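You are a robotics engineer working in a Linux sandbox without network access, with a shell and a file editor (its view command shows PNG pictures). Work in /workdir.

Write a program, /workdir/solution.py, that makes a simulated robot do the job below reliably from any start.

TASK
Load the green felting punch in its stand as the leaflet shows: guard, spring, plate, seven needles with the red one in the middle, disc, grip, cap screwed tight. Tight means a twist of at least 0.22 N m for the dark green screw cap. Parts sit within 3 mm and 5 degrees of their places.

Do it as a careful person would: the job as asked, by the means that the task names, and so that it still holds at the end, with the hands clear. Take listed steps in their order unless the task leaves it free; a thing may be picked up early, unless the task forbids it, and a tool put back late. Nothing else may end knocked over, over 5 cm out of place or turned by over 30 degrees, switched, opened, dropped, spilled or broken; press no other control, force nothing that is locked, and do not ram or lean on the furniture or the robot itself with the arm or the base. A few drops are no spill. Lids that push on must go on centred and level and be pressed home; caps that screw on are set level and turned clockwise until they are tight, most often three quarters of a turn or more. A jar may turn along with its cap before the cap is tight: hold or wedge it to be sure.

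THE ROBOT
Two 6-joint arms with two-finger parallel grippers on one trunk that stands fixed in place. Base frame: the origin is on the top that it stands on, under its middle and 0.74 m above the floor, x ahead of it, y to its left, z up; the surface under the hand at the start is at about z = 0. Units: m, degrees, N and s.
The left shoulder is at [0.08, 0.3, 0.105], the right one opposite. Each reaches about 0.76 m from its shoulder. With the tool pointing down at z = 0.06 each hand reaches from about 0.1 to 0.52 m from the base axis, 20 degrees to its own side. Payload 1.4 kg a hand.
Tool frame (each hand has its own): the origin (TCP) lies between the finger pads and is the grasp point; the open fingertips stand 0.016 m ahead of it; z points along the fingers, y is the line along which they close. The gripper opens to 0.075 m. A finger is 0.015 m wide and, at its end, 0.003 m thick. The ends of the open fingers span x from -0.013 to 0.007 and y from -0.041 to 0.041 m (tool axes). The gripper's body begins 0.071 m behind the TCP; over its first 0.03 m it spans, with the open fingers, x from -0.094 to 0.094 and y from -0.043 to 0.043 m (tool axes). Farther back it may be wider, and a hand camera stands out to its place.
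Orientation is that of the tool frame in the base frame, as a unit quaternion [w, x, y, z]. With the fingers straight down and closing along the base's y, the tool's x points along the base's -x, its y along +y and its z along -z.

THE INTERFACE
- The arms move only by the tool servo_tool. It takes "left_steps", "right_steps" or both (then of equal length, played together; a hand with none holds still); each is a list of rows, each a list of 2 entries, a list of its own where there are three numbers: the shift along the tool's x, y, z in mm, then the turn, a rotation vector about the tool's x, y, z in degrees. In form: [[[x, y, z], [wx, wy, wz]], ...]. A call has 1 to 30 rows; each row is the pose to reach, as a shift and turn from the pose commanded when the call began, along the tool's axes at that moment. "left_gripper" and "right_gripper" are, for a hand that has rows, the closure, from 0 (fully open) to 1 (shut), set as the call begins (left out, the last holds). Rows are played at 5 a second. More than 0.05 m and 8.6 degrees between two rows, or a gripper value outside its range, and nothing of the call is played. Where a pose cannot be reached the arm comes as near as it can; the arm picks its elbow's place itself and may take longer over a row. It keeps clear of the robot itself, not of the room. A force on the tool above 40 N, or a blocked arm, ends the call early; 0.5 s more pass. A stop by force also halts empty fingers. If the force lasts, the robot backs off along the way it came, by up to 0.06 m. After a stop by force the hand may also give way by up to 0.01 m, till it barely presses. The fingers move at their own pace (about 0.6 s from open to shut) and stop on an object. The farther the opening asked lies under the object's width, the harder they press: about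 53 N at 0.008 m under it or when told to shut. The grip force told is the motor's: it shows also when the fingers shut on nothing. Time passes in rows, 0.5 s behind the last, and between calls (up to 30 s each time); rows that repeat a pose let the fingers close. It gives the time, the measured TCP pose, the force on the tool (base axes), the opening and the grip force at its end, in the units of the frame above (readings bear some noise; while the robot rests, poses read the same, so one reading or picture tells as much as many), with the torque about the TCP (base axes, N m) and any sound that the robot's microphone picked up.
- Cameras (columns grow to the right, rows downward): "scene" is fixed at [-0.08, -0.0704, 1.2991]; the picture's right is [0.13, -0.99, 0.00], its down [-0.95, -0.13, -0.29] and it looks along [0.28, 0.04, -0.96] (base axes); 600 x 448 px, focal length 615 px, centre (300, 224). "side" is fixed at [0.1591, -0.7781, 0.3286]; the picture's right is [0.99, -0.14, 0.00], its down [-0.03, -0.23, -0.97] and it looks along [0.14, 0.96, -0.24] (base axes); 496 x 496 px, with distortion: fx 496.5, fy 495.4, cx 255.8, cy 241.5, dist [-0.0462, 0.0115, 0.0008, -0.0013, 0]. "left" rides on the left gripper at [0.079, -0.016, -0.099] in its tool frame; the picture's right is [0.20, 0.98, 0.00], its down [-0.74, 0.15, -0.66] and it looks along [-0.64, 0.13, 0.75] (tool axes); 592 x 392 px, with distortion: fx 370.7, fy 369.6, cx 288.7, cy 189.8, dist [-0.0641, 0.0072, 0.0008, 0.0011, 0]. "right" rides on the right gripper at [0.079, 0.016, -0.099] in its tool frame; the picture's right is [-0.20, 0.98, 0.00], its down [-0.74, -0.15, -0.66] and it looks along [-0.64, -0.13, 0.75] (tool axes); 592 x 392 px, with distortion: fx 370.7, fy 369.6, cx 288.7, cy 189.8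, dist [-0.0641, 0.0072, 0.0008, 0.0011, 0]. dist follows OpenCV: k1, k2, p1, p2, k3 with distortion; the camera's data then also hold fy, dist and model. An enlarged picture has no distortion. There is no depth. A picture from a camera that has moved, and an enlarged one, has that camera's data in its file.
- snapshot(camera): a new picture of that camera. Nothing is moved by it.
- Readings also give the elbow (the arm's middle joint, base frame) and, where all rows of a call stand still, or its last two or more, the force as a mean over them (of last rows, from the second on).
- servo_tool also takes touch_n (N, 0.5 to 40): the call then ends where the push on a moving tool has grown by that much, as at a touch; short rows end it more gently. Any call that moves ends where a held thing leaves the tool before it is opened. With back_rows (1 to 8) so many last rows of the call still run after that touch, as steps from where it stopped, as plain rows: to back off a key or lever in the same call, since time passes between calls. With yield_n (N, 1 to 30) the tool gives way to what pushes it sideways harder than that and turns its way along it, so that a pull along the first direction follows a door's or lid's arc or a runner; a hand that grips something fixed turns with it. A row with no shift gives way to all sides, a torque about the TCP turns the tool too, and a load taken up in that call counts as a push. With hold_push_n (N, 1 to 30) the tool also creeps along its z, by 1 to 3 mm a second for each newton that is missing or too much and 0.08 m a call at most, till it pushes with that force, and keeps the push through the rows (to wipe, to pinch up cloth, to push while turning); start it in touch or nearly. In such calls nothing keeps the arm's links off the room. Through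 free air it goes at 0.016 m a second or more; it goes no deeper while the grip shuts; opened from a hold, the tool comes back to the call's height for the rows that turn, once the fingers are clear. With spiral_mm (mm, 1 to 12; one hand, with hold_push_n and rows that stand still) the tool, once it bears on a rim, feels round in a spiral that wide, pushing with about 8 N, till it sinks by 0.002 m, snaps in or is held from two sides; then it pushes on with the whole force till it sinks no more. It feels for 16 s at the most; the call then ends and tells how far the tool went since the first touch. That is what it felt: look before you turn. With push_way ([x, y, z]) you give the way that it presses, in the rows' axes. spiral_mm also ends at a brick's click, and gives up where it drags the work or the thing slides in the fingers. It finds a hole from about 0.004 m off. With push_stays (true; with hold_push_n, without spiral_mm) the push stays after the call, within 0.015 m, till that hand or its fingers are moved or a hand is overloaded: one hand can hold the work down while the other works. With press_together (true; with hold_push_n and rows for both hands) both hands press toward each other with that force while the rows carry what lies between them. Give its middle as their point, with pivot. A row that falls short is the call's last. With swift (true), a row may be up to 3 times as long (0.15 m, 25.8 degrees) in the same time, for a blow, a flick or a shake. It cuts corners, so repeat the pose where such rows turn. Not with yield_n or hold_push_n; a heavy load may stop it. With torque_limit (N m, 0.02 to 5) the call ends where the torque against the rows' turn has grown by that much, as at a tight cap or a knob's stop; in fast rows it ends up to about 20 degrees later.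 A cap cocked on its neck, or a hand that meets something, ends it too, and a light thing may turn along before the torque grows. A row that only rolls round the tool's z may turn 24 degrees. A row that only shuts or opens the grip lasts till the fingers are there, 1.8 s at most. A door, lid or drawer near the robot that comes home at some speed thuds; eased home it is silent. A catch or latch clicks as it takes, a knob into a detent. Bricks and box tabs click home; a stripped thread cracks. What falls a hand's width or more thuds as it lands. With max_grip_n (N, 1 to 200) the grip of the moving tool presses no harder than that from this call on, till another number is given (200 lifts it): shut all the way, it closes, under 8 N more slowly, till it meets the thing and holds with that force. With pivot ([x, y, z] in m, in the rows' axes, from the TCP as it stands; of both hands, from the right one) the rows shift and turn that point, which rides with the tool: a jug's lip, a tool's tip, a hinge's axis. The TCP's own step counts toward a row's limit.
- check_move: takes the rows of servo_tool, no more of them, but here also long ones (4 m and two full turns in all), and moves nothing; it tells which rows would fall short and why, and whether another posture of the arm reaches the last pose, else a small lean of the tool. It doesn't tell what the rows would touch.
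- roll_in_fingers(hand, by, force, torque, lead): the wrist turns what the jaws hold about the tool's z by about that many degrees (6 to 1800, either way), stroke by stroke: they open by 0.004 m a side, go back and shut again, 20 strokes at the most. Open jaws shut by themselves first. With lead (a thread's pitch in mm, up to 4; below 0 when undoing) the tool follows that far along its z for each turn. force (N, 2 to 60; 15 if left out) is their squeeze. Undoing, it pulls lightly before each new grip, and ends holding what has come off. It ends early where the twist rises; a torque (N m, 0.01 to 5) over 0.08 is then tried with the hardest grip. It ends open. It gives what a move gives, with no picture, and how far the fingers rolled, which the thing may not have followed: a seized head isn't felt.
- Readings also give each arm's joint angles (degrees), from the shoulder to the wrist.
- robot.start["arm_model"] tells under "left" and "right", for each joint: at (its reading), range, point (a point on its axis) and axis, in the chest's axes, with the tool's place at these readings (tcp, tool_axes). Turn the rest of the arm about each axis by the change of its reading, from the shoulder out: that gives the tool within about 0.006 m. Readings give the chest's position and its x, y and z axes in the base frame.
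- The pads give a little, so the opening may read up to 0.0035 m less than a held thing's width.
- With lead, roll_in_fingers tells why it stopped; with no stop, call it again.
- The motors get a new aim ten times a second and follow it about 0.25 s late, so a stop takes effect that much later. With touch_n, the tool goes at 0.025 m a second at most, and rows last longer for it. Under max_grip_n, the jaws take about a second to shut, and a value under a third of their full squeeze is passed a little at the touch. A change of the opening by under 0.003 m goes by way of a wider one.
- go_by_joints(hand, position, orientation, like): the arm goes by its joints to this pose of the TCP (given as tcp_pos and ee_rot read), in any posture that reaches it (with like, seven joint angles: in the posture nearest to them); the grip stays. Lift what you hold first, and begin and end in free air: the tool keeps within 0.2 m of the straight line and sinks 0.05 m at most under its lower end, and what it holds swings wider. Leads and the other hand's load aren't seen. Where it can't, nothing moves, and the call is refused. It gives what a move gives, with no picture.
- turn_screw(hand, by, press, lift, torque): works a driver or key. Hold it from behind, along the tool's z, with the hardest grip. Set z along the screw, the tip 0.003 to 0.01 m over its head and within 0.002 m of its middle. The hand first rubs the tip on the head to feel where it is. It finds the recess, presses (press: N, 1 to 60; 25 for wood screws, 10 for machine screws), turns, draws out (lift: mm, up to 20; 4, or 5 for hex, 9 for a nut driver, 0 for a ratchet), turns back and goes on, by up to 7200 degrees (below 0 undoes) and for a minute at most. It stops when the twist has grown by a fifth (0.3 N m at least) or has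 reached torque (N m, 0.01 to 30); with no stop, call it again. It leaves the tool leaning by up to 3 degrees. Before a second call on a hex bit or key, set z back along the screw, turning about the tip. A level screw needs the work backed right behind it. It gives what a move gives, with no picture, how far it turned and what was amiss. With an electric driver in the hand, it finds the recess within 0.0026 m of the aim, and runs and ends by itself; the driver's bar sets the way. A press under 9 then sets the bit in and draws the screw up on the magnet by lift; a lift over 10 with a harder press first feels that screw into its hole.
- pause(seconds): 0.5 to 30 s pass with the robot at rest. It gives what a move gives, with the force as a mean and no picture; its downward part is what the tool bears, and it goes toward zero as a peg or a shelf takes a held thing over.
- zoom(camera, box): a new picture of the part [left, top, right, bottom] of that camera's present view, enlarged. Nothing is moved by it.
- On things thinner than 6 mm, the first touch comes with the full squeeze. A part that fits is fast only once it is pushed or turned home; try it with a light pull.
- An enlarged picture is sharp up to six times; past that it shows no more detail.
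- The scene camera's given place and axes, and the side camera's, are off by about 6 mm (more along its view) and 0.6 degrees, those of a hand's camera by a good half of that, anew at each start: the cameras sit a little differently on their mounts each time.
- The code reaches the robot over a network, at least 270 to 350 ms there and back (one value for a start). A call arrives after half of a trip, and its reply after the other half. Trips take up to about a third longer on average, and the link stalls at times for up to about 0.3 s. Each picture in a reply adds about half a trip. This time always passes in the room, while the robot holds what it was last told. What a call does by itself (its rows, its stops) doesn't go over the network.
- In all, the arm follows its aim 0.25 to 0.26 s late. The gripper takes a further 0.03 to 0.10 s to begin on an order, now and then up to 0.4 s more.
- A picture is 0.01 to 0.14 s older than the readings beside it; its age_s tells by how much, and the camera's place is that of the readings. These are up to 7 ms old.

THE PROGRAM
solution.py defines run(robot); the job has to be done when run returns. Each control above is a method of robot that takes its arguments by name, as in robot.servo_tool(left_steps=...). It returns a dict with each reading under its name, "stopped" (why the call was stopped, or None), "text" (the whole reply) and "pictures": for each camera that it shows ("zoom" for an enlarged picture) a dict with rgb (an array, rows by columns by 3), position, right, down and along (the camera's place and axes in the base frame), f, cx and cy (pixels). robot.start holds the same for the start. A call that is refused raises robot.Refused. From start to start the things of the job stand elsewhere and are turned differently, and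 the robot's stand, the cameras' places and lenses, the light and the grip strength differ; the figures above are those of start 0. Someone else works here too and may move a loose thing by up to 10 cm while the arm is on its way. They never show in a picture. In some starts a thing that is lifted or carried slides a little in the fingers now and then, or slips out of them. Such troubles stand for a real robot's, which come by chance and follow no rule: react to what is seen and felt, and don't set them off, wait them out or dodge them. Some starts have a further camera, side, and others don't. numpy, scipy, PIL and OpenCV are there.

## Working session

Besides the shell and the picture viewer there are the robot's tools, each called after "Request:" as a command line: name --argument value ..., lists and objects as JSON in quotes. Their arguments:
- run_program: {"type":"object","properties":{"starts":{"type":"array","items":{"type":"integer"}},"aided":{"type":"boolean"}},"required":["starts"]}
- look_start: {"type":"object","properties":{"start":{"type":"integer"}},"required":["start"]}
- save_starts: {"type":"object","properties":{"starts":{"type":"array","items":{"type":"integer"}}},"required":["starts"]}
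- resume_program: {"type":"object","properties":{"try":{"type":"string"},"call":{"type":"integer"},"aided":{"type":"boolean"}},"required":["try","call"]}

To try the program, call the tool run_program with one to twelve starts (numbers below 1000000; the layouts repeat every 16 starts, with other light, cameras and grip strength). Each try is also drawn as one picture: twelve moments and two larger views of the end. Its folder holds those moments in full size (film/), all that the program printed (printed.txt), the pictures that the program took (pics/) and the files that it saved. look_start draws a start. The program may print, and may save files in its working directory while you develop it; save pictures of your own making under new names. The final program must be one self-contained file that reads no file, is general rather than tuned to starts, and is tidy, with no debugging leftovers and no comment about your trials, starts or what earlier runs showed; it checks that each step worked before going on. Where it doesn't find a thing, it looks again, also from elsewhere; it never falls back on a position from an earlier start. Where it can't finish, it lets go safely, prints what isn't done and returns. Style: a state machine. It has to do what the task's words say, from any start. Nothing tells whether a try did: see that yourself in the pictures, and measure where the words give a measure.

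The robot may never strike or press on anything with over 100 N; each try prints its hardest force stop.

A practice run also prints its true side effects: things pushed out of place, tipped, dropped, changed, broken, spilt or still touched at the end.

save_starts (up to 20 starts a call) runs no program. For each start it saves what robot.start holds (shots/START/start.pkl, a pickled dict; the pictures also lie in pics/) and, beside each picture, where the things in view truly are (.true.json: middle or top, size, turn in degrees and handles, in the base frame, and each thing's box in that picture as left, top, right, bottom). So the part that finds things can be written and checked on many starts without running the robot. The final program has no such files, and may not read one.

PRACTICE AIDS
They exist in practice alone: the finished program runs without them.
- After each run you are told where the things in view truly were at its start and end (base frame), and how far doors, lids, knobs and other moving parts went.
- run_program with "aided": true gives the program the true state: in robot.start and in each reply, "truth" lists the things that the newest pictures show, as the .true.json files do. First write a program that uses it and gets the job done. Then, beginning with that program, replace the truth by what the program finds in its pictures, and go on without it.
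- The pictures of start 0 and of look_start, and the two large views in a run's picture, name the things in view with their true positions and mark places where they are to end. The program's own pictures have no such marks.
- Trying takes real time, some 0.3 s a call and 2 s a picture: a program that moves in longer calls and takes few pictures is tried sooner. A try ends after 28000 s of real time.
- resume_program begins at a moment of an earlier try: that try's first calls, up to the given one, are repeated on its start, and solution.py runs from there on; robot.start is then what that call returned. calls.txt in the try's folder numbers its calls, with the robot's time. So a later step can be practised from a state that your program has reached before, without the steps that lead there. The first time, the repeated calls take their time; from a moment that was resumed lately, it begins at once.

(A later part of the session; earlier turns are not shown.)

```bash
cd /workdir && ls && wc -l src/* && cat src/kin.py src/arm.py
```

```text
BODY.pkl
BODYF.pkl
O.pkl
P.pkl
PL.pkl
Q2.pkl
RK.pkl
RL.pkl
S.pkl
SC.pkl
__pycache__
a1.py
a10.py
a11.py
a12.py
a13.py
a14.py
a15.py
a16.py
a17.py
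a18.py
a19.py
a2.py
a3.py
a4.py
a5.py
a6.py
a7.py
a8.py
a9.py
an_body.py
an_body2.py
an_ch.py
an_disc.py
an_off.py
an_pl.py
an_pulse.py
an_pulse2.py
an_q.py
an_q2.py
an_reach.py
an_reg.py
an_scan.py
an_scan2.py
an_scan3.py
an_slide.py
an_tilt.py
an_trueslide.py
dims.py
disc_rows.pkl
ed.py
exp
fake.py
final.sh
fk.sh
lib.py
mk.sh
mkpl.py
mont.py
n.sh
old
pics
runs
s1.py
s2.py
s3.py
s4.py
s5.py
s6.py
s7.py
s8.py
s9.py
scan.pkl
shots
solution.py
src
start0
t.py
t1.py
t10.py
t11.py
t2.out
t2.py
t3.py
t4.py
t5.py
t6.py
t7.py
t8.py
t9.py
tm.py
tr.sh
tt.py
v
   368 src/arm.py
    64 src/dev.py
     7 src/head.py
   814 src/job.py
   156 src/kin.py
   134 src/scene.py
   102 src/shapes.py
   374 src/vis.py
  2019 total
import collections
import contextlib
import functools
import itertools
from dataclasses import dataclass

import cv2
import numpy as np
from scipy.optimize import least_squares
from scipy.spatial.distance import cdist
from scipy.spatial.transform import Rotation

UP = np.array([0.0, 0.0, 1.0])


def unit(v):
    v = np.asarray(v, float)
    return v / np.linalg.norm(v, axis=-1, keepdims=True)


def rot(vector):
    return Rotation.from_rotvec(vector).as_matrix()


def rotvec(matrix):
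    return Rotation.from_matrix(matrix).as_rotvec()


def pose(axes, origin):
    T = np.eye(4)
    T[:3, :3], T[:3, 3] = axes, origin
    return T


def inv(T):
    return pose(T[:3, :3].T, -T[:3, :3].T @ T[:3, 3])


def apply(T, points):
    return np.asarray(points, float) @ T[:3, :3].T + T[:3, 3]


def shifted(T, shift):
    return pose(T[:3, :3], T[:3, 3] + shift)


def raised(T, height):
    return shifted(T, UP * height)


def upright(point, yaw=0.0):
    return pose(rot(UP * np.radians(yaw)), point)


def bearing(vector):
    return np.degrees(np.arctan2(vector[1], vector[0]))


def wrap(angle, period=360.0):
    return (angle + period / 2) % period - period / 2


def tilt_of(T):
    return np.degrees(np.arccos(np.clip(T[2, 2], -1, 1)))


def levelled(T):
    """The axes of a pose after the shortest turn that stands it upright."""
    return Rotation.align_vectors([UP], [T[:3, 2]])[0].as_matrix() @ T[:3, :3]


def apart(A, B):
    """Distance (mm) and angle (degrees) between two poses."""
    return np.linalg.norm(A[:3, 3] - B[:3, 3]), np.degrees(np.linalg.norm(rotvec(A[:3, :3].T @ B[:3, :3])))


def camera_pose(picture):
    axes = np.array([picture["right"], picture["down"], picture["along"]]).T
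    return pose(Rotation.from_matrix(axes).as_matrix(), np.array(picture["position"]) * 1000)


class Kinematics:
    """Forward and inverse kinematics of one arm (mm, degrees), built from the arm model."""

    JOINTS = [0, 1, 3, 4, 5, 6]
    STRAIGHT = np.array([0.0, 0.0, 90.0, 0.0, 90.0, 0.0])
    STRETCHED = 32.0

    def __init__(self, model, chest):
        self.range = np.array(model["range"])[self.JOINTS]
        self.range[2, 0] = self.STRETCHED
        self.zero = np.array(model["at"])[self.JOINTS]
        self.points = (np.array(model["point"])[self.JOINTS] + chest) * 1000
        self.axes = unit(np.array(model["axis"])[self.JOINTS])
        axes = Rotation.from_matrix(np.array(model["tool_axes"]).T).as_matrix()
        self.tool = pose(axes, (np.array(model["tcp"]) + chest) * 1000)
        links = self.links(self.STRAIGHT)
        self.points = np.array([apply(T, p) for T, p in zip(links, self.points)])
        self.axes = np.round([T[:3, :3] @ a for T, a in zip(links, self.axes)])
        self.tool = links[-1] @ self.tool
        self.tool[:3, :3] = np.round(self.tool[:3, :3])
        self.zero = self.STRAIGHT
        self.base = self.points[0, :2].copy()
        self.points[:, 1] = self.tool[1, 3] = self.base[1]
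        self.points[2, 0] = self.points[1, 0]
        self.points[5, 2] = self.points[4, 2] = self.points[3, 2]

    def links(self, q):
        T, out = np.eye(4), []
        turns = rot(self.axes * np.radians(np.asarray(q) - self.zero)[:, None])
        for R, p in zip(turns, self.points):
            T = T @ pose(R, p - R @ p)
            out.append(T)
        return out

    def forward(self, q):
        return self.links(q)[-1] @ self.tool

    def jacobian(self, q, point=None):
        """Motion of a point (mm) and turn of the tool (radians) per radian of each joint."""
        links = self.links(q)
        point = (links[-1] @ self.tool)[:3, 3] if point is None else point
        axes = np.array([T[:3, :3] @ a for T, a in zip(links, self.axes)])
        points = np.array([apply(T, p) for T, p in zip(links, self.points)])
        return np.vstack([np.cross(axes, point - points).T, axes.T])

    def inverse(self, T):
        """Joint angles for a tool pose; beyond the arm's length they lie outside the range."""
        shoulder, elbow, wrist, palm = self.points[1:5]
        whole = T @ inv(self.tool)
        centre = apply(whole, palm)
        swing = np.arctan2(centre[1] - self.base[1], centre[0] - self.base[0])
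        R = rot(UP * -swing) @ whole[:3, :3]
        pitch = np.arctan2(-R[2, 0], R[0, 0])
        yaw = np.arcsin(np.clip(R[1, 0], -1, 1))
        roll = np.arctan2(-R[1, 2], R[1, 1])
        last = palm[0] - wrist[0]
        out = np.linalg.norm(centre[:2] - self.base) - (shoulder[0] - self.base[0]) - last * np.cos(pitch)
        rise = centre[2] - shoulder[2] + last * np.sin(pitch)
        upper, fore = np.linalg.norm(elbow - shoulder), np.linalg.norm(wrist - elbow)
        cosine = np.clip((out**2 + rise**2 - upper**2 - fore**2) / (2 * upper * fore), -1, 1)
        bend = np.arccos(cosine)
        lean = np.arctan2(out, rise) - np.arctan2(fore * np.sin(bend), upper + fore * cosine)
        fold = bend - np.arctan2(wrist[0] - elbow[0], wrist[2] - elbow[2])
        angles = np.degrees([swing, lean, fold, pitch - lean - fold, yaw, roll])
        return self.zero + angles * self.axes.sum(axis=1)

    def margin(self, q):
        """Degrees left to the nearest joint stop."""
        return float(np.minimum(q - self.range[:, 0], self.range[:, 1] - q).min())


@functools.cache
def hand_axes(heading, lean):
    """Tool axes with level jaws: the fingers lean from straight down toward a compass heading."""
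    return rot(UP * np.radians(heading)) @ rot([0, np.pi - np.radians(lean), 0])


class Arm:
    """One arm: its readings, the command that its motors hold, and what is known of its errors."""

    PLAY = np.array([0.13, 0.02, 0.02, 0.02, 0.10, 0.12])
    LAG = np.array([[0.33, 0.95, 1.05, 0.8, 0.6, 0.56], [0.33, 0.72, 0.65, 0.7, 0.6, 0.56]])
    KICK = np.array([[0.45, 1.3, 1.1, 1.1, 0.7, 0.7], [0.45, 1.0, 0.8, 1.0, 0.7, 0.7]])
    ERROR_SPREAD = np.array([2.5, 2.5, 2.5, 2.5, 2.5, 4.0, 18.0, 18.0, 6.0, 0.3])

    def __init__(self, side, start):
        self.side = side
        self.kin = Kinematics(start["arm_model"][side], np.round(start["chest position"], 3))
        self.q = np.array(start[f"{side}_joint angles"])[Kinematics.JOINTS]
        self.slack = np.zeros(6)
        self.read(start)
        self.command = self.q.copy()
        self.lag, self.kick = self.LAG.copy(), self.KICK.copy()
        self.errors = np.zeros(len(self.ERROR_SPREAD))
        self.sightings = []
        self.told_mount = inv(self.kin.forward(self.q)) @ camera_pose(start["pictures"][side])
        self.mount = self.told_mount
        self.load = np.zeros((0, 4))
        outward = np.sign(self.kin.base[1])
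        self.palm = np.vstack([CAMERA * [1, -outward, 1, 1], PALM])
        self.rest = self.kin.inverse(pose(hand_axes(outward * 35, 30), [270, outward * 445, 250]))

    def read(self, reply):
        """Take in what the motors tell; the links follow them with some play."""
        w, x, y, z = reply[f"{self.side}_ee_rot"]
        axes = Rotation.from_quat([x, y, z, w]).as_matrix()
        q = self.kin.inverse(pose(axes, np.array(reply[f"{self.side}_tcp_pos"]) * 1000))
        self.q, self.slack = q, np.clip(self.slack - (q - self.q), -self.PLAY, self.PLAY)
        self.opening = reply[f"{self.side}_gripper_width"] * 1000
        self.force = np.array(reply[f"{self.side}_wrist_force"])
        self.moment = np.array(reply[f"{self.side}_moment"])

    def offsets(self, q, errors=None):
        """True minus told joint angles: fixed offsets, and a shoulder that sags as it leans out."""
        errors = self.errors if errors is None else errors
        return errors[:6] + np.array([0, errors[9] * q[1] / 30, 0, 0, 0, 0])

    def tool(self, q=None, errors=None):
        """The true tool pose for told joint angles."""
        q = self.q + self.slack if q is None else q
        errors = self.errors if errors is None else errors
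        return shifted(self.kin.forward(q + self.offsets(q, errors)), errors[6:9])

    def solve(self, T):
        """The told joint angles for a true tool pose."""
        q = self.kin.inverse(shifted(T, -self.errors[6:9]))
        return q - self.offsets(q - self.offsets(q))

    def jacobian(self, point):
        """Motion of a point (mm) and turn of the tool (degrees) per degree of each joint."""
        J = self.kin.jacobian(self.q + self.offsets(self.q), point - self.errors[6:9])
        return np.vstack([np.radians(J[:3]), J[3:]])

    def strain(self, q):
        """How much each joint's friction grows with the load on it."""
        return np.array([1, max(1 + 0.018 * q[1], 0.35), 1, 1, 1, 1])

    def lead(self, path):
        """Commands that run ahead of a path as far as friction holds each joint back, and the joints' last ways."""
        way, mark, commands = np.zeros(6), self.q + self.slack, []
        for q in path:
            turned = np.abs(q - mark) > 0.03
            way, mark = np.where(turned, np.sign(q - mark), way), np.where(turned, q, mark)
            lead = np.where(way > 0, self.lag[1], self.lag[0]) * self.strain(q) + self.PLAY
            commands.append(q + np.where(way == 0, -self.slack, way * lead))
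        return commands, way

    def rows(self, commands):
        steps = [inv(self.kin.forward(self.command)) @ self.kin.forward(q) for q in commands]
        return [[T[:3, 3].tolist(), np.degrees(rotvec(T[:3, :3])).tolist()] for T in steps]

    def learn(self, seen, known, height, doubt=0.0, spin=1e3):
        """Refine the arm's errors: the hand's camera has seen a thing whose pose is known within doubt mm."""
        tool = self.tool()
        seen, known = seen @ upright(UP * height), known @ upright(UP * height)
        ray = unit(seen[:3, 3] - (tool @ self.mount)[:3, 3])
        spread = 0.2 * np.eye(3) + 0.8 * np.outer(ray, ray) + doubt**2 * np.diag([1, 1, 0])
        weights = np.linalg.inv(np.linalg.cholesky(spread)), 1 / np.radians([0.8, 0.8, spin])
        self.sightings.append((self.q + self.slack, inv(tool) @ seen, known, *weights))
        self.errors = least_squares(self.misfit, self.errors, x_scale=self.ERROR_SPREAD, max_nfev=8).x

    def misfit(self, errors):
        terms = [errors / self.ERROR_SPREAD]
        for q, in_hand, known, shift_weight, turn_weight in self.sightings:
            T = self.tool(q, errors) @ in_hand
            miss = np.r_[shift_weight @ (T - known)[:3, 3], turn_weight * rotvec(T[:3, :3] @ known[:3, :3].T)]
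            terms.append(miss / (1 + miss**2 / 9) ** 0.25)
        return np.concatenate(terms)

    def hand(self, T, opening=None):
        """Balls (x, y, z, radius) that fill the hand and its load."""
        fingers = FINGER + [0, (self.opening if opening is None else opening) / 2, 0, 0]
        balls = np.vstack([self.palm, fingers, fingers * [1, -1, 1, 1], self.load])
        return np.c_[apply(T, balls[:, :3]), balls[:, 3]]

    def limbs(self, q, errors):
        """Balls that fill the arm from its foot to its wrist."""
        links = self.kin.links(q + self.offsets(q, errors))
        return np.array([[*apply(links[k], self.kin.points[k] + at) + errors[6:9], radius] for k, at, radius in LIMBS])


FINGER = np.array([(3, 1.5, 14, 2.5), (-4, 1.5, 14, 2.5), (2, 2.5, 4, 4), (-7, 2.5, 4, 4), (-17, 2.5, -2, 4),
                   (1, 4, -10, 5), (-12, 4, -12, 5), (-26, 4, -14, 5), (-2, 8, -30, 8), (-20, 8, -30, 8),
                   (-38, 7, -32, 8), (-5, 10, -55, 11), (-30, 10, -55, 11), (-55, 9, -55, 11)])
CAMERA = np.array([(75, 17, -104, 20), (77, 19, -124, 20)])
PALM = np.array([(45, 0, -113, 17), (10, 0, -117, 13), (-44, 0, -120, 32), (-44, 0, -165, 32),
                 *((x, y, -82, 18) for x in (-10, -44, -78) for y in (-28, 0, 28)), (-82, 0, -105, 18)])
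LIMBS = [(0, (0, 0, -40), 39), (0, (10, 0, 15), 44), *((1, (0, 0, z), 40) for z in (0, 50, 100, 150, 200)),
         (2, (0, 0, 0), 55), *((2, (x, 0, 60), 38) for x in (20, 70, 120, 170)), (3, (0, 0, 0), 48),
         (4, (0, 0, 60), 42)]
UPPER_LIMBS = 8


class Block:
    """An obstacle: an upright prism whose plan is a rectangle (half sides) grown by a radius."""

    def __init__(self, T, half, radius, height):
        self.back, self.half, self.radius, self.height = inv(T), np.array(half), radius, height

    def clearance(self, balls):
        p = apply(self.back, balls[:, :3])
        outside = np.abs(p[:, :2]) - self.half
        beside = np.linalg.norm(np.maximum(outside, 0), axis=1) + np.minimum(outside.max(1), 0) - self.radius
        above = p[:, 2] - self.height
        distance = np.hypot(np.maximum(beside, 0), np.maximum(above, 0)) + np.minimum(np.maximum(beside, above), 0)
        return (distance - balls[:, 3]).min()


def gap(balls, others):
    return (cdist(balls[:, :3], others[:, :3]) - balls[:, 3:] - others[:, 3]).min()


class Trouble(Exception):
    """A step did not go as planned."""


class Rig:
    """Moves the arms against their joints' friction, round obstacles, and takes pictures."""

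    SUBSETS = [list(c) for n in range(1, 7) for c in itertools.combinations(range(6), n)]
    SCATTER = 0.08
    KICK_GAIN = 0.35

    def __init__(self, robot):
        self.robot = robot
        self.lenses = robot.start["pictures"]
        self.arms = [Arm(side, robot.start) for side in ("left", "right")]

    def other(self, arm):
        return self.arms[arm is self.arms[0]]

    def play(self, arm, commands, **options):
        """Play joint commands, one a row. Returns why the call was stopped, if it was."""
        rows = []
        for before, q in zip([arm.command, *commands], commands):
            distance, angle = apart(arm.kin.forward(before), arm.kin.forward(q))
            rows += list(np.linspace(before, q, int(max(distance / 45, angle / 8)) + 2)[1:])
        for first in range(0, len(rows), 30):
            part = rows[first:first + 30]
            reply = self.robot.servo_tool(**{f"{arm.side}_steps": arm.rows(part)}, **options)
            arm.command = part[-1]
            for each in self.arms:
                each.read(reply)
            if reply["stopped"] or "out of reach" in reply["text"]:
                note("STOP", [l for l in reply["text"].split("\n") if not l.startswith(("left_", "right_", "chest", "time", "left j", "right j"))])  #dev
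                arm.command = arm.q
                self.take_hold(arm)
                return reply["stopped"] or "out of reach"
        return None

    def take_hold(self, arm):
        """Set the command to the reading: rows count from it, and it is lost after a stop and drifts with use."""
        q, told = arm.q, arm.kin.forward(arm.q)
        x, y, z, w = Rotation.from_matrix(told[:3, :3]).as_quat()
        with contextlib.suppress(self.robot.Refused):
            arm.read(self.robot.go_by_joints(hand=arm.side, position=(told[:3, 3] / 1000).tolist(),
                                             orientation=[w, x, y, z]))
            arm.command = q

    def follow(self, arm, path, wait=1, free=True, **options):
        """Lead the joints along a path, and learn from a free move how far they trail."""
        before, (commands, way) = arm.q, arm.lead(path)
        stopped = self.play(arm, commands + commands[-1:] * wait, **options)
        record("follow", side=arm.side, before=before, path=path, way=way, command=arm.command, q=arm.q, slack=arm.slack, free=free, stopped=stopped, wait=wait)  #dev
        if stopped and free:
            raise Trouble(f"the {arm.side} arm was stopped: {stopped}")
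        cell = (way > 0).astype(int), np.arange(6)
        behind = np.clip(way * (arm.command - arm.q) / arm.strain(arm.q), 0.4 * arm.LAG[cell], 1.7 * arm.LAG[cell])
        arm.lag[cell] += 0.25 * (behind - arm.lag[cell]) * (way * (arm.q - before) > 0.6) * free
        return stopped

    def line(self, arm, goal, pace=12.0, **options):
        """Move the tool straight to a pose, by pace mm a row at most."""
        start = arm.tool()
        distance, angle = apart(start, goal)
        count = int(max(distance / pace, angle / 5)) + 1
        step = np.r_[(goal - start)[:3, 3], rotvec(goal[:3, :3] @ start[:3, :3].T)]
        shares = np.r_[0.3, np.arange(1, count), count - 0.3, count] / count if count > 1 else [1.0]
        path = [arm.solve(moved(start, step * share, start[:3, 3])) for share in shares]
        if min(arm.kin.margin(q) for q in path) < 1:
            raise Trouble(f"a pose is beyond the {arm.side} arm's reach")
        return self.follow(arm, path, **options)

    def nudge(self, arm, step):
        """Turn joints by small angles; a steady push would stick and then jump, so the least get a short kick."""
        before, way = arm.q, np.sign(step)
        cell = (way > 0).astype(int), np.arange(6)
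        travel = way * (step + arm.slack + way * arm.PLAY)
        kicked = (way != 0) & (travel < 0.7)
        push = before + way * (travel + arm.lag[cell] * arm.strain(before))
        kick = before + way * (travel / self.KICK_GAIN + arm.kick[cell] * arm.strain(before))
        if stopped := self.play(arm, [np.where(kicked, kick, push), np.where(kicked, before, push)]):
            raise Trouble(f"the {arm.side} arm was stopped: {stopped}")
        gone = way * (arm.q - before)
        record("pulse", side=arm.side, amp=kick - before, kicked=kicked, travel=travel, gone=gone, d=arm.q - before)  #dev
        change = np.where(gone < 0.03, 0.25, np.clip(0.3 * (travel - gone) / self.KICK_GAIN, -0.3, 0.3))
        arm.kick[cell] = np.clip(arm.kick[cell] + change * kicked, 0.3 * arm.KICK[cell], 1.8 * arm.KICK[cell])

    def trim(self, arm, goal, point, within=0.4, turned=(1.3, 1.3, 9.0), tries=8):
        """Close in on a pose with as few joints as will do, as each that moves adds its own scatter."""
        for left in range(tries, 0, -1):
            now = arm.tool()
            turn = np.degrees(rotvec(goal[:3, :3] @ now[:3, :3].T))
            askew = np.linalg.norm(turn / turned) > 1 and left > 3
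            weights = np.r_[1, 1, 0.2, (2.0 if askew else 0.45) / np.array(turned)]
            miss = np.r_[apply(goal, point) - apply(now, point), turn] * weights
            if np.linalg.norm(miss[:2]) < within and np.abs(miss[2:]).max() < max(within / 2, 0.45):
                break
            J, options = arm.jacobian(apply(now, point)) * weights[:, None], []
            for joints in self.SUBSETS:
                A = J[:, joints]
                angles = np.linalg.solve(A.T @ A + 0.002 * np.diag((A**2).sum(0)), A.T @ miss)
                scatter = np.hypot(self.SCATTER, 0.15 * np.minimum(np.abs(angles), 1))
                options.append((((A @ angles - miss) ** 2).sum() + ((A * scatter) ** 2).sum(), angles @ np.eye(6)[joints]))
            step = min(options, key=lambda option: option[0])[1]
            note("   trim", miss / weights, step)  #dev
            self.nudge(arm, step)

    def room(self, arm, q, blocks, opening=None, other=None):
        """Free space round an arm in a posture, less the wider berth that the robot gives itself."""
        moving = np.vstack([arm.hand(arm.tool(q), opening), arm.limbs(q, arm.errors)[3:]])
        own = gap(arm.hand(arm.kin.forward(q), opening), arm.limbs(q, 0 * arm.errors)[:UPPER_LIMBS])
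        other = self.bulk(self.other(arm)) if other is None else other
        return min(own - 8, gap(moving, other) - 15, 10 * (arm.kin.margin(q) - 2.5),
                   *(block.clearance(moving) for block in blocks))

    def bulk(self, arm, q=None):
        q = arm.q if q is None else q
        return np.vstack([arm.hand(arm.tool(q)), arm.limbs(q, arm.errors)])

    def legs(self, arm, stations):
        """Rows that ease from posture to posture."""
        path = []
        for a, b in zip(stations, stations[1:]):
            poses = [arm.kin.forward(q) for q in np.linspace(a, b, 5)]
            distance, angle = np.sum([apart(A, B) for A, B in zip(poses, poses[1:])], 0)
            count = int(max(distance / 36, angle / 6.5)) + 1
            path += [a + (b - a) * share for share in np.r_[np.arange(count) + 0.5, count] / count if distance > 0.5]
        return path

    def allowed(self, arm, path):
        """Whether the robot finds every posture of a path in reach and clear of itself."""
        picked = arm.lead(path)[0][::-(len(path) // 30 + 1)][::-1]
        try:
            return "short" not in self.robot.check_move(**{f"{arm.side}_steps": arm.rows(picked)})["text"]
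        except self.robot.Refused:
            return False

    def route(self, arm, goal, blocks):
        """A clear path to a posture: straight in joint space, or with the shoulder drawn back on the way."""
        start, other = arm.q + arm.slack, self.bulk(self.other(arm))
        ends = [(arm.tool(q)[:3, 3], self.room(arm, q, blocks, other=other)) for q in (start, goal)]

        def clear(q):
            point = arm.tool(q)[:3, 3]
            wanted = min(15, *(room - 2 + 0.1 * np.linalg.norm(point - end) for end, room in ends))
            return self.room(arm, q, blocks, other=other) >= wanted

        def detours(q):
            tucked = np.r_[q[0], arm.rest[1:]]
            lifted = [q - [0, lift, 0, 0, 0, 0] for lift in (8, 18, 30)]
            over = arm.solve(raised(arm.tool(q), 70))
            return [[], [over], *([p] for p in lifted), [tucked], [over, tucked], [lifted[1], tucked]]

        plans = [[start, *out, *back[::-1], goal] for out in detours(start) for back in detours(goal)]
        refusals = 0
        for plan in sorted(plans, key=lambda plan: np.abs(np.diff(plan, axis=0)).max(1).sum() + 3 * len(plan)):
            path = self.legs(arm, plan)
            between = [(a + b) / 2 for a, b in zip(path, path[1:])]
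            if refusals < 5 and all(map(clear, path + between)):
                if not path or self.allowed(arm, path):
                    return path
                refusals += 1
        return None

    def try_travel(self, arm, goal, blocks):
        """Go to a posture if there is a way; the other arm makes room if it has to."""
        path, other = self.route(arm, goal, blocks), self.other(arm)
        if path is None and (aside := self.route(other, other.rest, blocks)):
            self.follow(other, aside)
            path = self.route(arm, goal, blocks)
        if path:
            self.follow(arm, path, wait=2)
            self.take_hold(arm)
        return path is not None

    def travel(self, arm, goal, blocks):
        if not self.try_travel(arm, goal, blocks):
            raise Trouble(f"the {arm.side} arm has no clear way")

    def grip(self, arm, opening, force=200.0):
        """Set the jaws to an opening (mm), squeezing no harder than a force."""
        closure = float(np.clip(1 - opening / 75, 0, 1))
        self.play(arm, [arm.q] * 2, **{f"{arm.side}_gripper": closure}, max_grip_n=force)

    def zoom(self, camera, T, point, radius):
        """An enlarged picture that shows a ball round a point, for a camera that stands at T."""
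        lens = self.lenses[camera]
        size = np.array(lens["rgb"].shape[1::-1])
        p = apply(inv(T), point)
        half = size / 2 * np.clip(2 * lens["f"] * radius / p[2] / size.min(), 1 / 6, 1)
        middle = np.clip([lens["cx"], lens["cy"]] + lens["f"] * p[:2] / p[2], half, size - half)
        box = [int(round(edge)) for edge in (*(middle - half), *(middle + half))]
        return View(self.robot.zoom(camera=camera, box=box)["pictures"]["zoom"])

    def look(self, arm, point, radius):
        """A hand camera's view of a point, placed where the camera truly is."""
        view = self.zoom(arm.side, arm.tool() @ arm.mount, point, radius)
        view.T = arm.tool() @ arm.mount
        return view

    def vantage(self, arm, targets, cost, blocks, other, berth=18.0, extent=30.0):
        """The posture of least cost(bearing, elevation, distance) whose camera has a free view of some points."""
        options, target = [], np.mean(targets, 0)
        for toward, elevation, swerve, lean in itertools.product(
                range(-150, 151, 10), range(12, 75, 8), (-30, -15, 0, 15, 30), range(-8, 61, 8)):
            ray = np.r_[np.cos(np.radians([toward, toward - 90])) * np.cos(np.radians(elevation)),
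                        -np.sin(np.radians(elevation))]
            axes = hand_axes(toward + swerve, lean)
            x, y, z = ray @ axes @ arm.mount[:3, :3]
            if abs(x) < 0.5 * z and abs(y) < 0.3 * z:
                options += [(cost(toward, elevation, distance) + 0.5 * abs(x), ray, axes, distance)
                            for distance in (150, 180, 215, 250, 290, 340)]
        best = 6.0, None
        for _, ray, axes, distance in sorted(options, key=lambda option: option[0]):
            q = arm.solve(pose(axes, target - ray * distance - axes @ arm.mount[:3, 3]))
            if arm.kin.margin(q) > 5 and all(self.sees(arm, q, point, extent, other) for point in targets):
                room = self.room(arm, q, blocks, other=other)
                if room > berth:
                    return q
                best = (room + 2, q) if room > best[0] else best
        if best[1] is None:
            raise Trouble(f"the {arm.side} camera has no place to look from")
        note("tight vantage", *best)  #dev
        return best[1]

    def sees(self, arm, q, target, extent, other):
        """Whether a target is well within a hand camera's picture, hidden neither by its fingers nor by the other arm."""
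        T = arm.tool(q)
        x, y, z = apply(inv(T @ arm.mount), target)
        sight = np.linspace([*(T @ arm.mount)[:3, 3], 0], [*target, extent], 24)[5:]
        far = other[np.linalg.norm(other[:, :3] - target, axis=1) > 70]
        return abs(x) < 0.6 * z and abs(y) < 0.35 * z and gap(sight, np.vstack([arm.hand(T)[4:], far])) > 0
```

```bash
cd /workdir && sed -n 1,420p src/job.py
```

```text
@dataclass(frozen=True)
class Part:
    """A part of the punch. Heights are those of its foot above the table."""

    name: str
    shape: object
    width: float    # between the jaws
    bite: float     # how far the fingertips reach below its top
    stages: tuple   # heights on its way in, each with how well it has to be centred there, if it is in sight
    seat: float     # where it rests when it is home
    period: float = 0    # the turn after which it looks the same again, if it is not simply round
    hole: int = 0      # its place among the plate's holes
    inside: bool = False    # whether it is held by spreading the fingers in it

    def loose(self, play):
        """The opening at which the jaws stand off it by so much in all."""
        return max(self.width - play, 0) if self.inside else self.width + play

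    def fills(self, opening):
        """Whether jaws that press with this opening hold it."""
        low, high = (-6, SPREAD - 0.7) if self.inside else (-4, 2)
        return max(self.width + low, 0.35) < opening < self.width + high

    @property
    def mouth(self):
        return self.stages[0][0]


NEEDLE_STAGES = ((104, 0.9), (91, 1.2), (70, 1.5))
PARTS = {part.name: part for part in (
    Part("guard", GUARD, 14.5, 7.0, ((96, 1.0), (62, 0.6), (48, None)), 20, inside=True),
    Part("spring", SPRING, 32.6, 8.0, ((96, 0.8), (78, 0.9)), 55, period=360),
    Part("plate", PLATE, 39.2, 10.0, ((96, 0.6), (80.5, 1.0)), 80, period=60),
    Part("red needle", NEEDLE, 2.0, 9.0, NEEDLE_STAGES, 23),
    *(Part(f"needle {hole}", NEEDLE, 2.0, 9.0, NEEDLE_STAGES, 23, hole=hole) for hole in range(1, 7)),
    Part("disc", DISC, 32.8, 8.0, ((108.5, 0.45), (102.5, 0.6)), 102),
    Part("grip", GRIP, 50.4, 13.0, ((120, 1.0), (96, 0.5), (84, 1.0), (61, 1.2)), 60),
    Part("cap", CAP, 49.0, 24.0, ((121, 1.2), (108, 0.8), (96, 0.7), (89, 1.0)), 89, period=22.5))}
FINGERTIP = np.array([[5.0, 0.0, 16.7], [-5.8, 0.0, 16.1]])
SLANTS = [(lean, 0) for lean in range(5, 46, 5)]
AWKWARD_SLANTS = list(itertools.product(range(-40, 0, 5), range(-12, 13, 6)))
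CRUISE = 58.0
CAP_BITE = 24.0
PITCH = 3.0
TRIAL_LIFT = 16.0
NEEDLE_LIFT = 88.0
SPREAD = 5.0
SQUEEZE = 25.0
TIGHT = 0.48
CAP_HOME = 80.0
FREE_TURN = 960.0
RETRIES = 5


def grasp_pose(top, bite, heading, lean, roll=0):
    """The tool pose whose fingertips reach by bite below the top of an upright part, centred on its axis."""
    axes = hand_axes(heading, lean)
    patch = FINGERTIP.mean(0) - np.array([0.17, 0, 0.47]) * bite
    T = pose(axes, np.r_[(top - axes @ patch)[:2], top[2] - bite - (FINGERTIP @ axes[2]).min()])
    return moved(T, np.r_[0, 0, 0, np.cross(axes[:, 1], UP) * np.radians(roll)], top - UP * bite) if roll else T


def drawn_up(T, height):
    """A tool pose lifted by a height in the plane of its jaws."""
    way = UP - T[:3, 1] * T[2, 1]
    return shifted(T, way / way[2] * height)


def balls_round(shape, T):
    count = int(shape.high / max(2 * shape.radius, 10)) + 1
    centres = line((0, 0, 0), (0, 0, shape.high), count)[0]
    return np.c_[apply(T, centres), np.full(count, np.hypot(shape.radius, shape.high / count / 2))]


class Job:
    """The state machine. Each state is a method that returns the name of the next."""

    def __init__(self, robot):
        self.rig = Rig(robot)
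        self.state = "prepare"
        self.places = {}
        self.fitted = {}
        self.bare = self.needles = None
        self.tried = collections.defaultdict(list)
        self.rack_levels = collections.defaultdict(list)
        self.arm = self.held = self.turn = self.caught = self.stroke = None
        self.troubles = collections.Counter()
        self.offered = self.released = False
        self.turned = 0.0
        self.tight = False

    @property
    def part(self):
        return next((part for part in PARTS.values() if part.name not in self.fitted), None)

    @property
    def source(self):
        """The thing on the table that is needed next."""
        if "barrel" not in self.places:
            return "barrel"
        return "rack" if self.part.shape is NEEDLE else self.part.name

    @property
    def hopeless(self):
        return self.troubles[len(self.fitted)] > RETRIES

    @property
    def swerve(self):
        """By how much to vary a camera's bearing, so that a new try does not repeat the last."""
        return (0, 20, -20)[self.troubles[len(self.fitted)] % 3]

    def blocks(self, without=None):
        """The obstacles on the table."""
        mast = upright(np.mean([arm.errors[6:9] for arm in self.rig.arms], 0) * [1, 1, 0])
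        blocks = [Block(mast, (0, 0), 48, 45), Block(mast, (0, 0), 38, 115),
                  Block(shifted(mast, [-70, 0, 0]), (65, 0), 26, 900)]
        if without is None:
            blocks.append(Block(np.eye(4), (2000, 2000), 0, CRUISE - 20))
        for name, T in self.places.items():
            if name == "barrel":
                blocks += [Block(T, (41, 61), 0, 12), Block(T, (37, 44), 0, 56)]
                blocks += [Block(T, (0, 0), 26, self.stack().high)] if without != name else []
            elif name == "rack":
                blocks += [Block(T, (26, 112), 0, 8), Block(T, (16, 110), 0, 46)]
                blocks += [Block(T, (2, 90), 3, 88)] if without != name else []
            elif name == "leaflet":
                blocks.append(Block(T @ pose(rot([0, 0.42, 0]), [0, 0, 0]) @ upright([30, 0, 0]), (30, 212), 0, 300))
            elif name != without:
                blocks.append(Block(T, (0, 0), PARTS[name].shape.radius, PARTS[name].shape.high))
        return blocks

    def stack(self):
        """What shows of the stand and the punch, in the barrel's frame."""
        shown = {"plate": PLATE, "disc": DISC, "grip": GRIP, "cap": PLAIN_CAP}
        parts = [(shown[name], T) for name, T in self.fitted.items() if name in shown]
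        return Group([(STAND, np.eye(4)), (BARREL, np.eye(4)), *parts])

    def screens(self, without):
        """The shapes that may hide a thing from a camera, with their poses."""
        shapes = {"barrel": self.stack(), "rack": RACK, "cap": CAP, "plate": PLATE}
        return [*((Jaws(arm.opening), arm.tool()) for arm in self.rig.arms),
                *((shapes[name], T) for name, T in self.places.items() if name in shapes and name != without)]

    def park(self):
        for arm in self.rig.arms:
            self.rig.travel(arm, arm.rest, self.blocks())

    def prepare(self):
        """Place each hand's camera on its hand by the sight of the open fingers."""
        for arm in self.rig.arms:
            view = self.rig.look(arm, arm.tool()[:3, 3], 40)
            view.T = arm.told_mount
            T, support = find(view, Jaws(arm.opening), np.eye(4), tilt=0.35, spin=0.35, span=12, depths=range(-9, 10, 3))
            note("mount", arm.side, T[:3, 3], support); show("mount", [view], [(Jaws(arm.opening), T)])  #dev
            arm.mount = inv(T) @ arm.told_mount
            self.rig.travel(arm, arm.rest, [Block(np.eye(4), (2000, 2000), 0, 90)])
        return "survey"

    def vacant(self, point):
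        """Whether nothing that is known stands at a point of the table."""
        balls = np.array([[*point, 0.0]])
        behind = "leaflet" in self.places and oblong(*apply(inv(self.places["leaflet"]), point)[:2] - [300, 0], (300, 260))
        return (not behind and all(block.clearance(balls) > 8 for block in self.blocks("table"))
                and all(np.linalg.norm(point[:2] - arm.kin.base) > 60 for arm in self.rig.arms))

    def spot(self, overview, tiles, close_up):
        """Note the places of the things not yet placed that one camera's views show."""
        for name in ("leaflet", "barrel", "rack", "grip", "cap", "plate", "disc", "guard", "spring"):
            if name in self.places or name in self.fitted:
                continue
            if name == "leaflet":
                T = find_leaflet(overview)
            elif name == "rack":
                T = find_rack(overview)
                T = T if T is None else find_standing(close_up(T, 130), (RACK, RACK_FOOT), T, range(-6, 7, 2))
            else:
                T = find_round(name, tiles, self.vacant)
            if name == "barrel" and T is not None:
                T = find_standing(close_up(T, 90), (STAND, STAND_FOOT, BARREL), T, range(-90, 90, 4))
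            if T is not None:
                self.places[name] = T

    def survey(self):
        """Find the things on the table with the scene camera, the arms out of its way."""
        self.park()
        zoom = functools.partial(self.rig.zoom, "scene", camera_pose(self.rig.lenses["scene"]))
        self.places = {name: T for name, T in self.places.items() if name == "barrel"}
        self.needles = None
        tiles = [zoom([x, y, 0], 165) for x in (60, 330) for y in (-220, 30, 280)]
        overview = zoom([250, 30, 0], 450)
        self.spot(overview, tiles, lambda T, radius: zoom(apply(T, UP * 40), radius))
        self.bare = bare_spots(overview)
        return "calibrate" if "barrel" in self.places else "search"

    def search(self):
        """Look over the table with the hands' cameras for what the scene camera has not shown."""
        rig, wanted = self.rig, self.source
        blocks = [*self.blocks(), Block(np.eye(4), (2000, 2000), 0, 100)]
        for x, y in itertools.product((20, 180, 340), (-240, -80, 80, 240)):
            arm, target = rig.arms[y < 0], np.array([x, y, 0.0])
            with contextlib.suppress(Trouble):
                other = rig.other(arm)
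                rig.travel(arm, rig.vantage(arm, [target], lambda b, e, d: abs(e - 68) / 10 + abs(d - 340) / 40,
                                            blocks, rig.bulk(other, other.rest), extent=60), blocks)
                rig.grip(arm, 75)
                view = rig.look(arm, target, 1000)
                self.spot(view, [view], lambda T, radius: view)
                show("search", [view])  #dev
            if wanted in self.places:
                return "calibrate"
        raise Trouble(f"the {wanted} is nowhere to be seen")

    def calibrate(self):
        """Learn each arm's errors by looking at the barrel from several sides."""
        rig, barrel = self.rig, self.places["barrel"]
        target = apply(barrel, [0, 0, 78])
        for arm in (arm for arm in rig.arms if len(arm.sightings) < 4):
            radial = bearing(target[:2] - arm.kin.base)
            for swerve, slope, far in ((0, 44, 250), (0, 52, 170), (-35, 36, 190), (0, 28, 240), (35, 40, 180)):
                first = not arm.sightings
                q = rig.vantage(arm, [target], lambda b, e, d: abs(b - radial - swerve) / 20 + abs(e - slope) / 10 + abs(d - far) / 40,
                                self.blocks(), rig.bulk(rig.other(arm)), berth=40 if first else 18)
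                rig.travel(arm, q, self.blocks())
                view, T = rig.look(arm, target, 100 if first else 45), barrel
                if first:
                    T = find(view, BARREL, T, spin=10, span=80, tilts=(-6, 0, 6), spins=(-7, 0, 7), depths=range(-32, 33, 8))[0]
                T, support = find(view, BARREL, T, spin=10, span=20, tilts=(-3, 0, 3), spins=(-4, 0, 4), depths=range(-12, 13, 4))
                note("calibrate", arm.side, q, apply(T, [0, 0, 78]) - target, np.degrees(rotvec(T[:3, :3])), support); show("cal", [view], [(BARREL, T)])  #dev
                if support > 0.5:
                    arm.learn(T, barrel, 85, spin=1.0)
            note("errors", arm.side, arm.errors, arm.misfit(arm.errors)[10:].reshape(-1, 6).std(0))  #dev
            if len(arm.sightings) < 4:
                raise Trouble(f"the {arm.side} camera does not find the barrel")
            rig.travel(arm, arm.rest, self.blocks())
        return "choose"

    def choose(self):
        if self.part is None:
            return "tighten"
        if self.source not in self.places:
            return "search"
        if self.part.shape is not NEEDLE:
            return "pick"
        return "read_rack" if self.needles is None else "draw"

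    def plan_place(self, arm, part, held):
        """The room that a hand has at best with a held part over the barrel, and the part's turn that gives it."""
        rig, barrel = self.rig, self.places["barrel"]
        other, options = rig.other(arm), []
        bulk, blocks = rig.bulk(other, other.rest), self.blocks("barrel")
        straight = bearing(barrel[:2, 3] - arm.kin.base) - bearing(held[1, :2]) + 90 - bearing(barrel[:2, 0])
        turns = straight + np.sign(arm.kin.base[1]) * np.array([0, -15, 15, -30, 30, -45, 45])
        if part.shape is PLATE:
            turns = turns + wrap(30 - turns, 60)
        for rank, turn in enumerate(turns):
            postures = [arm.solve(barrel @ upright(self.aside(part) + UP * height, turn) @ inv(held))
                        for height in (part.mouth + 20, part.stages[-1][0])]
            room = min(15, *(min(rig.room(arm, q, blocks, part.loose(10), bulk), arm.kin.margin(q)) for q in postures))
            options.append((room - 0.5 * rank, turn))
            if room >= 15:
                break
        return max(options)

    def plan_grasp(self, part, top, lift, blocks, across):
        """The arm and the way (heading, lean, roll) to take a part: one that can also fit it, if there is any."""
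        rig, options, best = self.rig, [], (np.inf,)
        for arm, heading, slant in itertools.product(rig.arms, range(-180, 180, 10), SLANTS + AWKWARD_SLANTS):
            reach, (lean, roll) = top[:2] - arm.kin.base, slant
            cost = abs(lean - 20) / 5 if slant in SLANTS else np.inf if part.shape is NEEDLE else 14 + abs(roll) / 4
            cost += abs(wrap(heading - bearing(reach))) / 30 + max(np.linalg.norm(reach) - 330, 0) / 60
            cost += 0 if across is None else max(abs(wrap(heading - across, 180)) - 35, 0) / 10
            cost += sum(3 for side, (h, n, r) in self.tried[part.name]
                        if side == arm.side and abs(wrap(h - heading)) <= 20 and abs(n - lean) <= 5 and r == roll)
            options.append((cost, arm, (heading, *slant)))
        for cost, arm, way in sorted(options, key=lambda option: option[0]):
            if cost >= best[0]:
                break
            T, other = grasp_pose(top, part.bite, *way), rig.other(arm)
            postures = [arm.solve(drawn_up(T, height)) for height in (0, lift)]
            margin = min(map(arm.kin.margin, postures))
            if margin < 4:
                continue
            room = min(rig.room(arm, q, blocks, part.loose(12), rig.bulk(other, other.rest)) for q in postures)
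            sight = np.linspace([*(drawn_up(T, CRUISE - 10) @ arm.mount)[:3, 3], 0], [*top, 8], 12)
            cost += 0.1 * max(10 - room, 0) ** 2 + 0.02 * max(12 - margin, 0) ** 2
            cost += 2 * any(block.clearance(sight) < 0 for block in blocks)
            if room > 0 and cost < best[0] and way[1:] in SLANTS:
                room = self.plan_place(arm, part, inv(T) @ upright(top - UP * part.shape.high))[0] - 3
                cost += 0.03 * max(12 - room, 0) ** 2
            if room > 0 and cost < best[0]:
                best = cost, arm, way
        if len(best) == 1:
            raise Trouble(f"no hand can take the {part.name}")
        note("grasp plan", part.name, best[0], best[1].side, best[2])  #dev
        return best[1:]

    def approach(self, part, top, lift, blocks, across=None):
        """Bring an open hand over a part, in another way if one was tried before. Returns the way to take it."""
        rig = self.rig
        for _ in range(12):
            arm, way = self.plan_grasp(part, top, lift, blocks, across)
            self.tried[part.name].append((arm.side, way))
            grasp, other = grasp_pose(top, part.bite, *way), rig.other(arm)
            hover = drawn_up(grasp, part.bite + max(20, CRUISE - top[2]))
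            postures = [arm.solve(T) for T in (hover, drawn_up(grasp, -3), drawn_up(grasp, lift))]
            if min(gap(rig.bulk(arm, q)[:-len(LIMBS) + 1], rig.bulk(other)) for q in postures) < 55:
                rig.travel(other, other.rest, self.blocks())
            rig.grip(arm, part.loose(12))
            self.arm = arm
            postures += [arm.solve(shifted(grasp, off)) for off in circle(8, -5, 6)[0]]
            if rig.try_travel(arm, postures[0], self.blocks()) and rig.allowed(arm, postures):
                return way
        raise Trouble(f"the robot is in its own way at the {part.name}")

    def take(self, part, T, way, lift):
        """Close the hand on a part that stands at T, and lift it."""
        rig, arm, shape = self.rig, self.arm, part.shape
        grasp = grasp_pose(apply(T, [0, 0, shape.high]), part.bite, *way)
        over = drawn_up(grasp, part.bite + 5)
        rig.line(arm, over, pace=6)
        rig.trim(arm, over, FINGERTIP[0], within=1.5)
        rig.line(arm, drawn_up(arm.tool(), (grasp - arm.tool())[2, 3]), pace=3, free=False)
        if (arm.tool() - grasp)[2, 3] > 4:
            raise Trouble(f"the fingers do not get down to the {part.name}")
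        within, askew = (0.6, 1.0) if shape is NEEDLE else (1.0, 2.5)
        rig.trim(arm, grasp, FINGERTIP[0], within, turned=(askew, askew, 9))
        note("at grasp", (inv(grasp) @ arm.tool())[:3, 3], np.degrees(rotvec((inv(grasp) @ arm.tool())[:3, :3])))  #dev
        self.held = inv(arm.tool()) @ T
        self.held[1, 3] -= apply(self.held, UP * shape.high)[1]
        rig.grip(arm, part.width + SPREAD if part.inside else 0, force=SQUEEZE)
        note("gripped", arm.opening)  #dev
        if not part.fills(arm.opening):
            raise Trouble(f"the jaws have not got hold of the {part.name}")
        arm.load = balls_round(shape, self.held)
        self.places.pop(part.name, None)
        rig.line(arm, drawn_up(arm.tool(), lift), pace=4 if shape is NEEDLE else 10)

    def pick(self):
        """Take a loose part from the table."""
        rig, part = self.rig, self.part
        shape, known = part.shape, self.places[part.name]
        way = self.approach(part, apply(known, [0, 0, shape.high]), CRUISE, self.blocks(part.name))
        arm, screens = self.arm, self.screens(part.name)
        view = rig.look(arm, apply(known, [0, 0, shape.high / 2]), 45)
        spins = np.arange(12) * part.period / 12 if part.period else (0,)
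        T, support = find(view, shape, known, screens, tilt=0.5, spin=0.01 + part.period, span=25,
                          depths=range(-15, 16, 5), spins=spins, keep=5)
        note("seen", part.name, (T - known)[:3, 3], tilt_of(T), support); show("see " + part.name, [view], [(shape, T)], screens)  #dev
        if support < 0.42:
            raise Trouble(f"the {part.name} is not where it was")
        if support > 0.55 and shape is not SPRING:
            in_hand = inv(arm.tool()) @ T
            arm.learn(T, pose(levelled(T), known[:3, 3]), shape.high, doubt=3.0)
            T = arm.tool() @ in_hand
            foot = T[:3, 3]
        else:
            foot = standing(view, T, shape.high)[:3, 3]
        self.take(part, pose(levelled(T), foot), way, CRUISE)
        return "carry" if way[1:] in SLANTS else "set_down"

    def set_down(self):
        """Stand the held part on a free spot, from where it can be taken in a better way."""
        rig, arm, part, blocks, options = self.rig, self.arm, self.part, self.blocks("table"), []
        for (x, y), swerve in itertools.product(self.bare, range(-75, 76, 25)):
            reach = [x, y] - arm.kin.base
            if 170 < np.linalg.norm(reach) < 330 and x > 60 and abs(y) < 300:
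                T = upright([x, y, 2], bearing(reach) + swerve + 90 - bearing(self.held[1, :2])) @ inv(self.held)
                space = min(block.clearance(np.array([[x, y, 0, part.shape.radius]])) for block in blocks)
                if space > 20 and arm.kin.margin(arm.solve(raised(T, CRUISE))) > 5:
                    room = rig.room(arm, arm.solve(T), blocks, part.loose(12))
                    options.append((min(room, space / 2, 20) - abs(swerve) / 30, T, [x, y, 0]))
        if not options:
            raise Trouble(f"there is no free spot for the {part.name}")
        _, T, spot = max(options, key=lambda option: option[0])
        self.offered = False
        note("set down", spot)  #dev
        rig.travel(arm, arm.solve(raised(T, CRUISE)), self.blocks())
        rig.line(arm, T, pace=5, free=False)
        self.let_go(CRUISE + part.shape.high)
        if part.shape is NEEDLE:
            return "clear"
        self.places[part.name] = upright(spot)
        self.tried.pop(part.name)
        return "clear" if self.hopeless else "pick"

    def let_go(self, height):
        """Free the part from the jaws and lift the fingertips to a height."""
        rig, arm = self.rig, self.arm
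        rig.grip(arm, self.part.loose(8))
        arm.load = arm.load[:0]
        rig.line(arm, drawn_up(arm.tool(), height - apply(arm.tool(), FINGERTIP)[:, 2].min()), pace=8)

    def rack_view(self, arm, point, radius, slots):
        """A view of a point of the rack, and the rack's pose in it."""
        view = self.rig.look(arm, apply(self.places["rack"], point), radius)
        shape = Group([(RACK, np.eye(4)), *((NEEDLE if k in slots else EMPTY_SLOT, upright(slot)) for k, slot in enumerate(SLOTS))])
        T, support = find(view, shape, self.places["rack"], self.screens("rack"), tilt=0.02, spin=3, span=12,
                          depths=(-5, 0, 5), spins=(-2, 0, 2))
        note("rack", arm.side, (T - self.places["rack"])[:3, 3], apart(T, self.places["rack"])[1], tilt_of(T), support); show("rack", [view], [(shape, T)], self.screens("rack"))  #dev
        if support < 0.4:
            raise Trouble("the rack is not where it was")
        return view, T

    def standing_rack(self, arm, point, radius, slots):
        """The same for a rack that stands: one view tells its distance poorly, so all of an arm's views set its level."""
        view, T = self.rack_view(arm, point, radius, slots)
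        self.rack_levels[arm.side].append(T[2, 3])
        seen, level = apply(T, point), np.clip(np.median(self.rack_levels[arm.side]), -4.5, 4.5)
        return view, shifted(T, view.on_level(view.project(seen), point[2] + level) - seen)

    def read_rack(self):
        """See which slots of the rack hold a needle, and which of these is red."""
        rig, rack = self.rig, self.places["rack"]
        across = bearing(rack[:2, 0]) + self.swerve
        arm = min(rig.arms, key=lambda arm: np.linalg.norm(rack[:2, 3] - arm.kin.base))
        other = rig.other(arm)
        rig.travel(other, other.rest, self.blocks())
        rig.grip(arm, 14)
```

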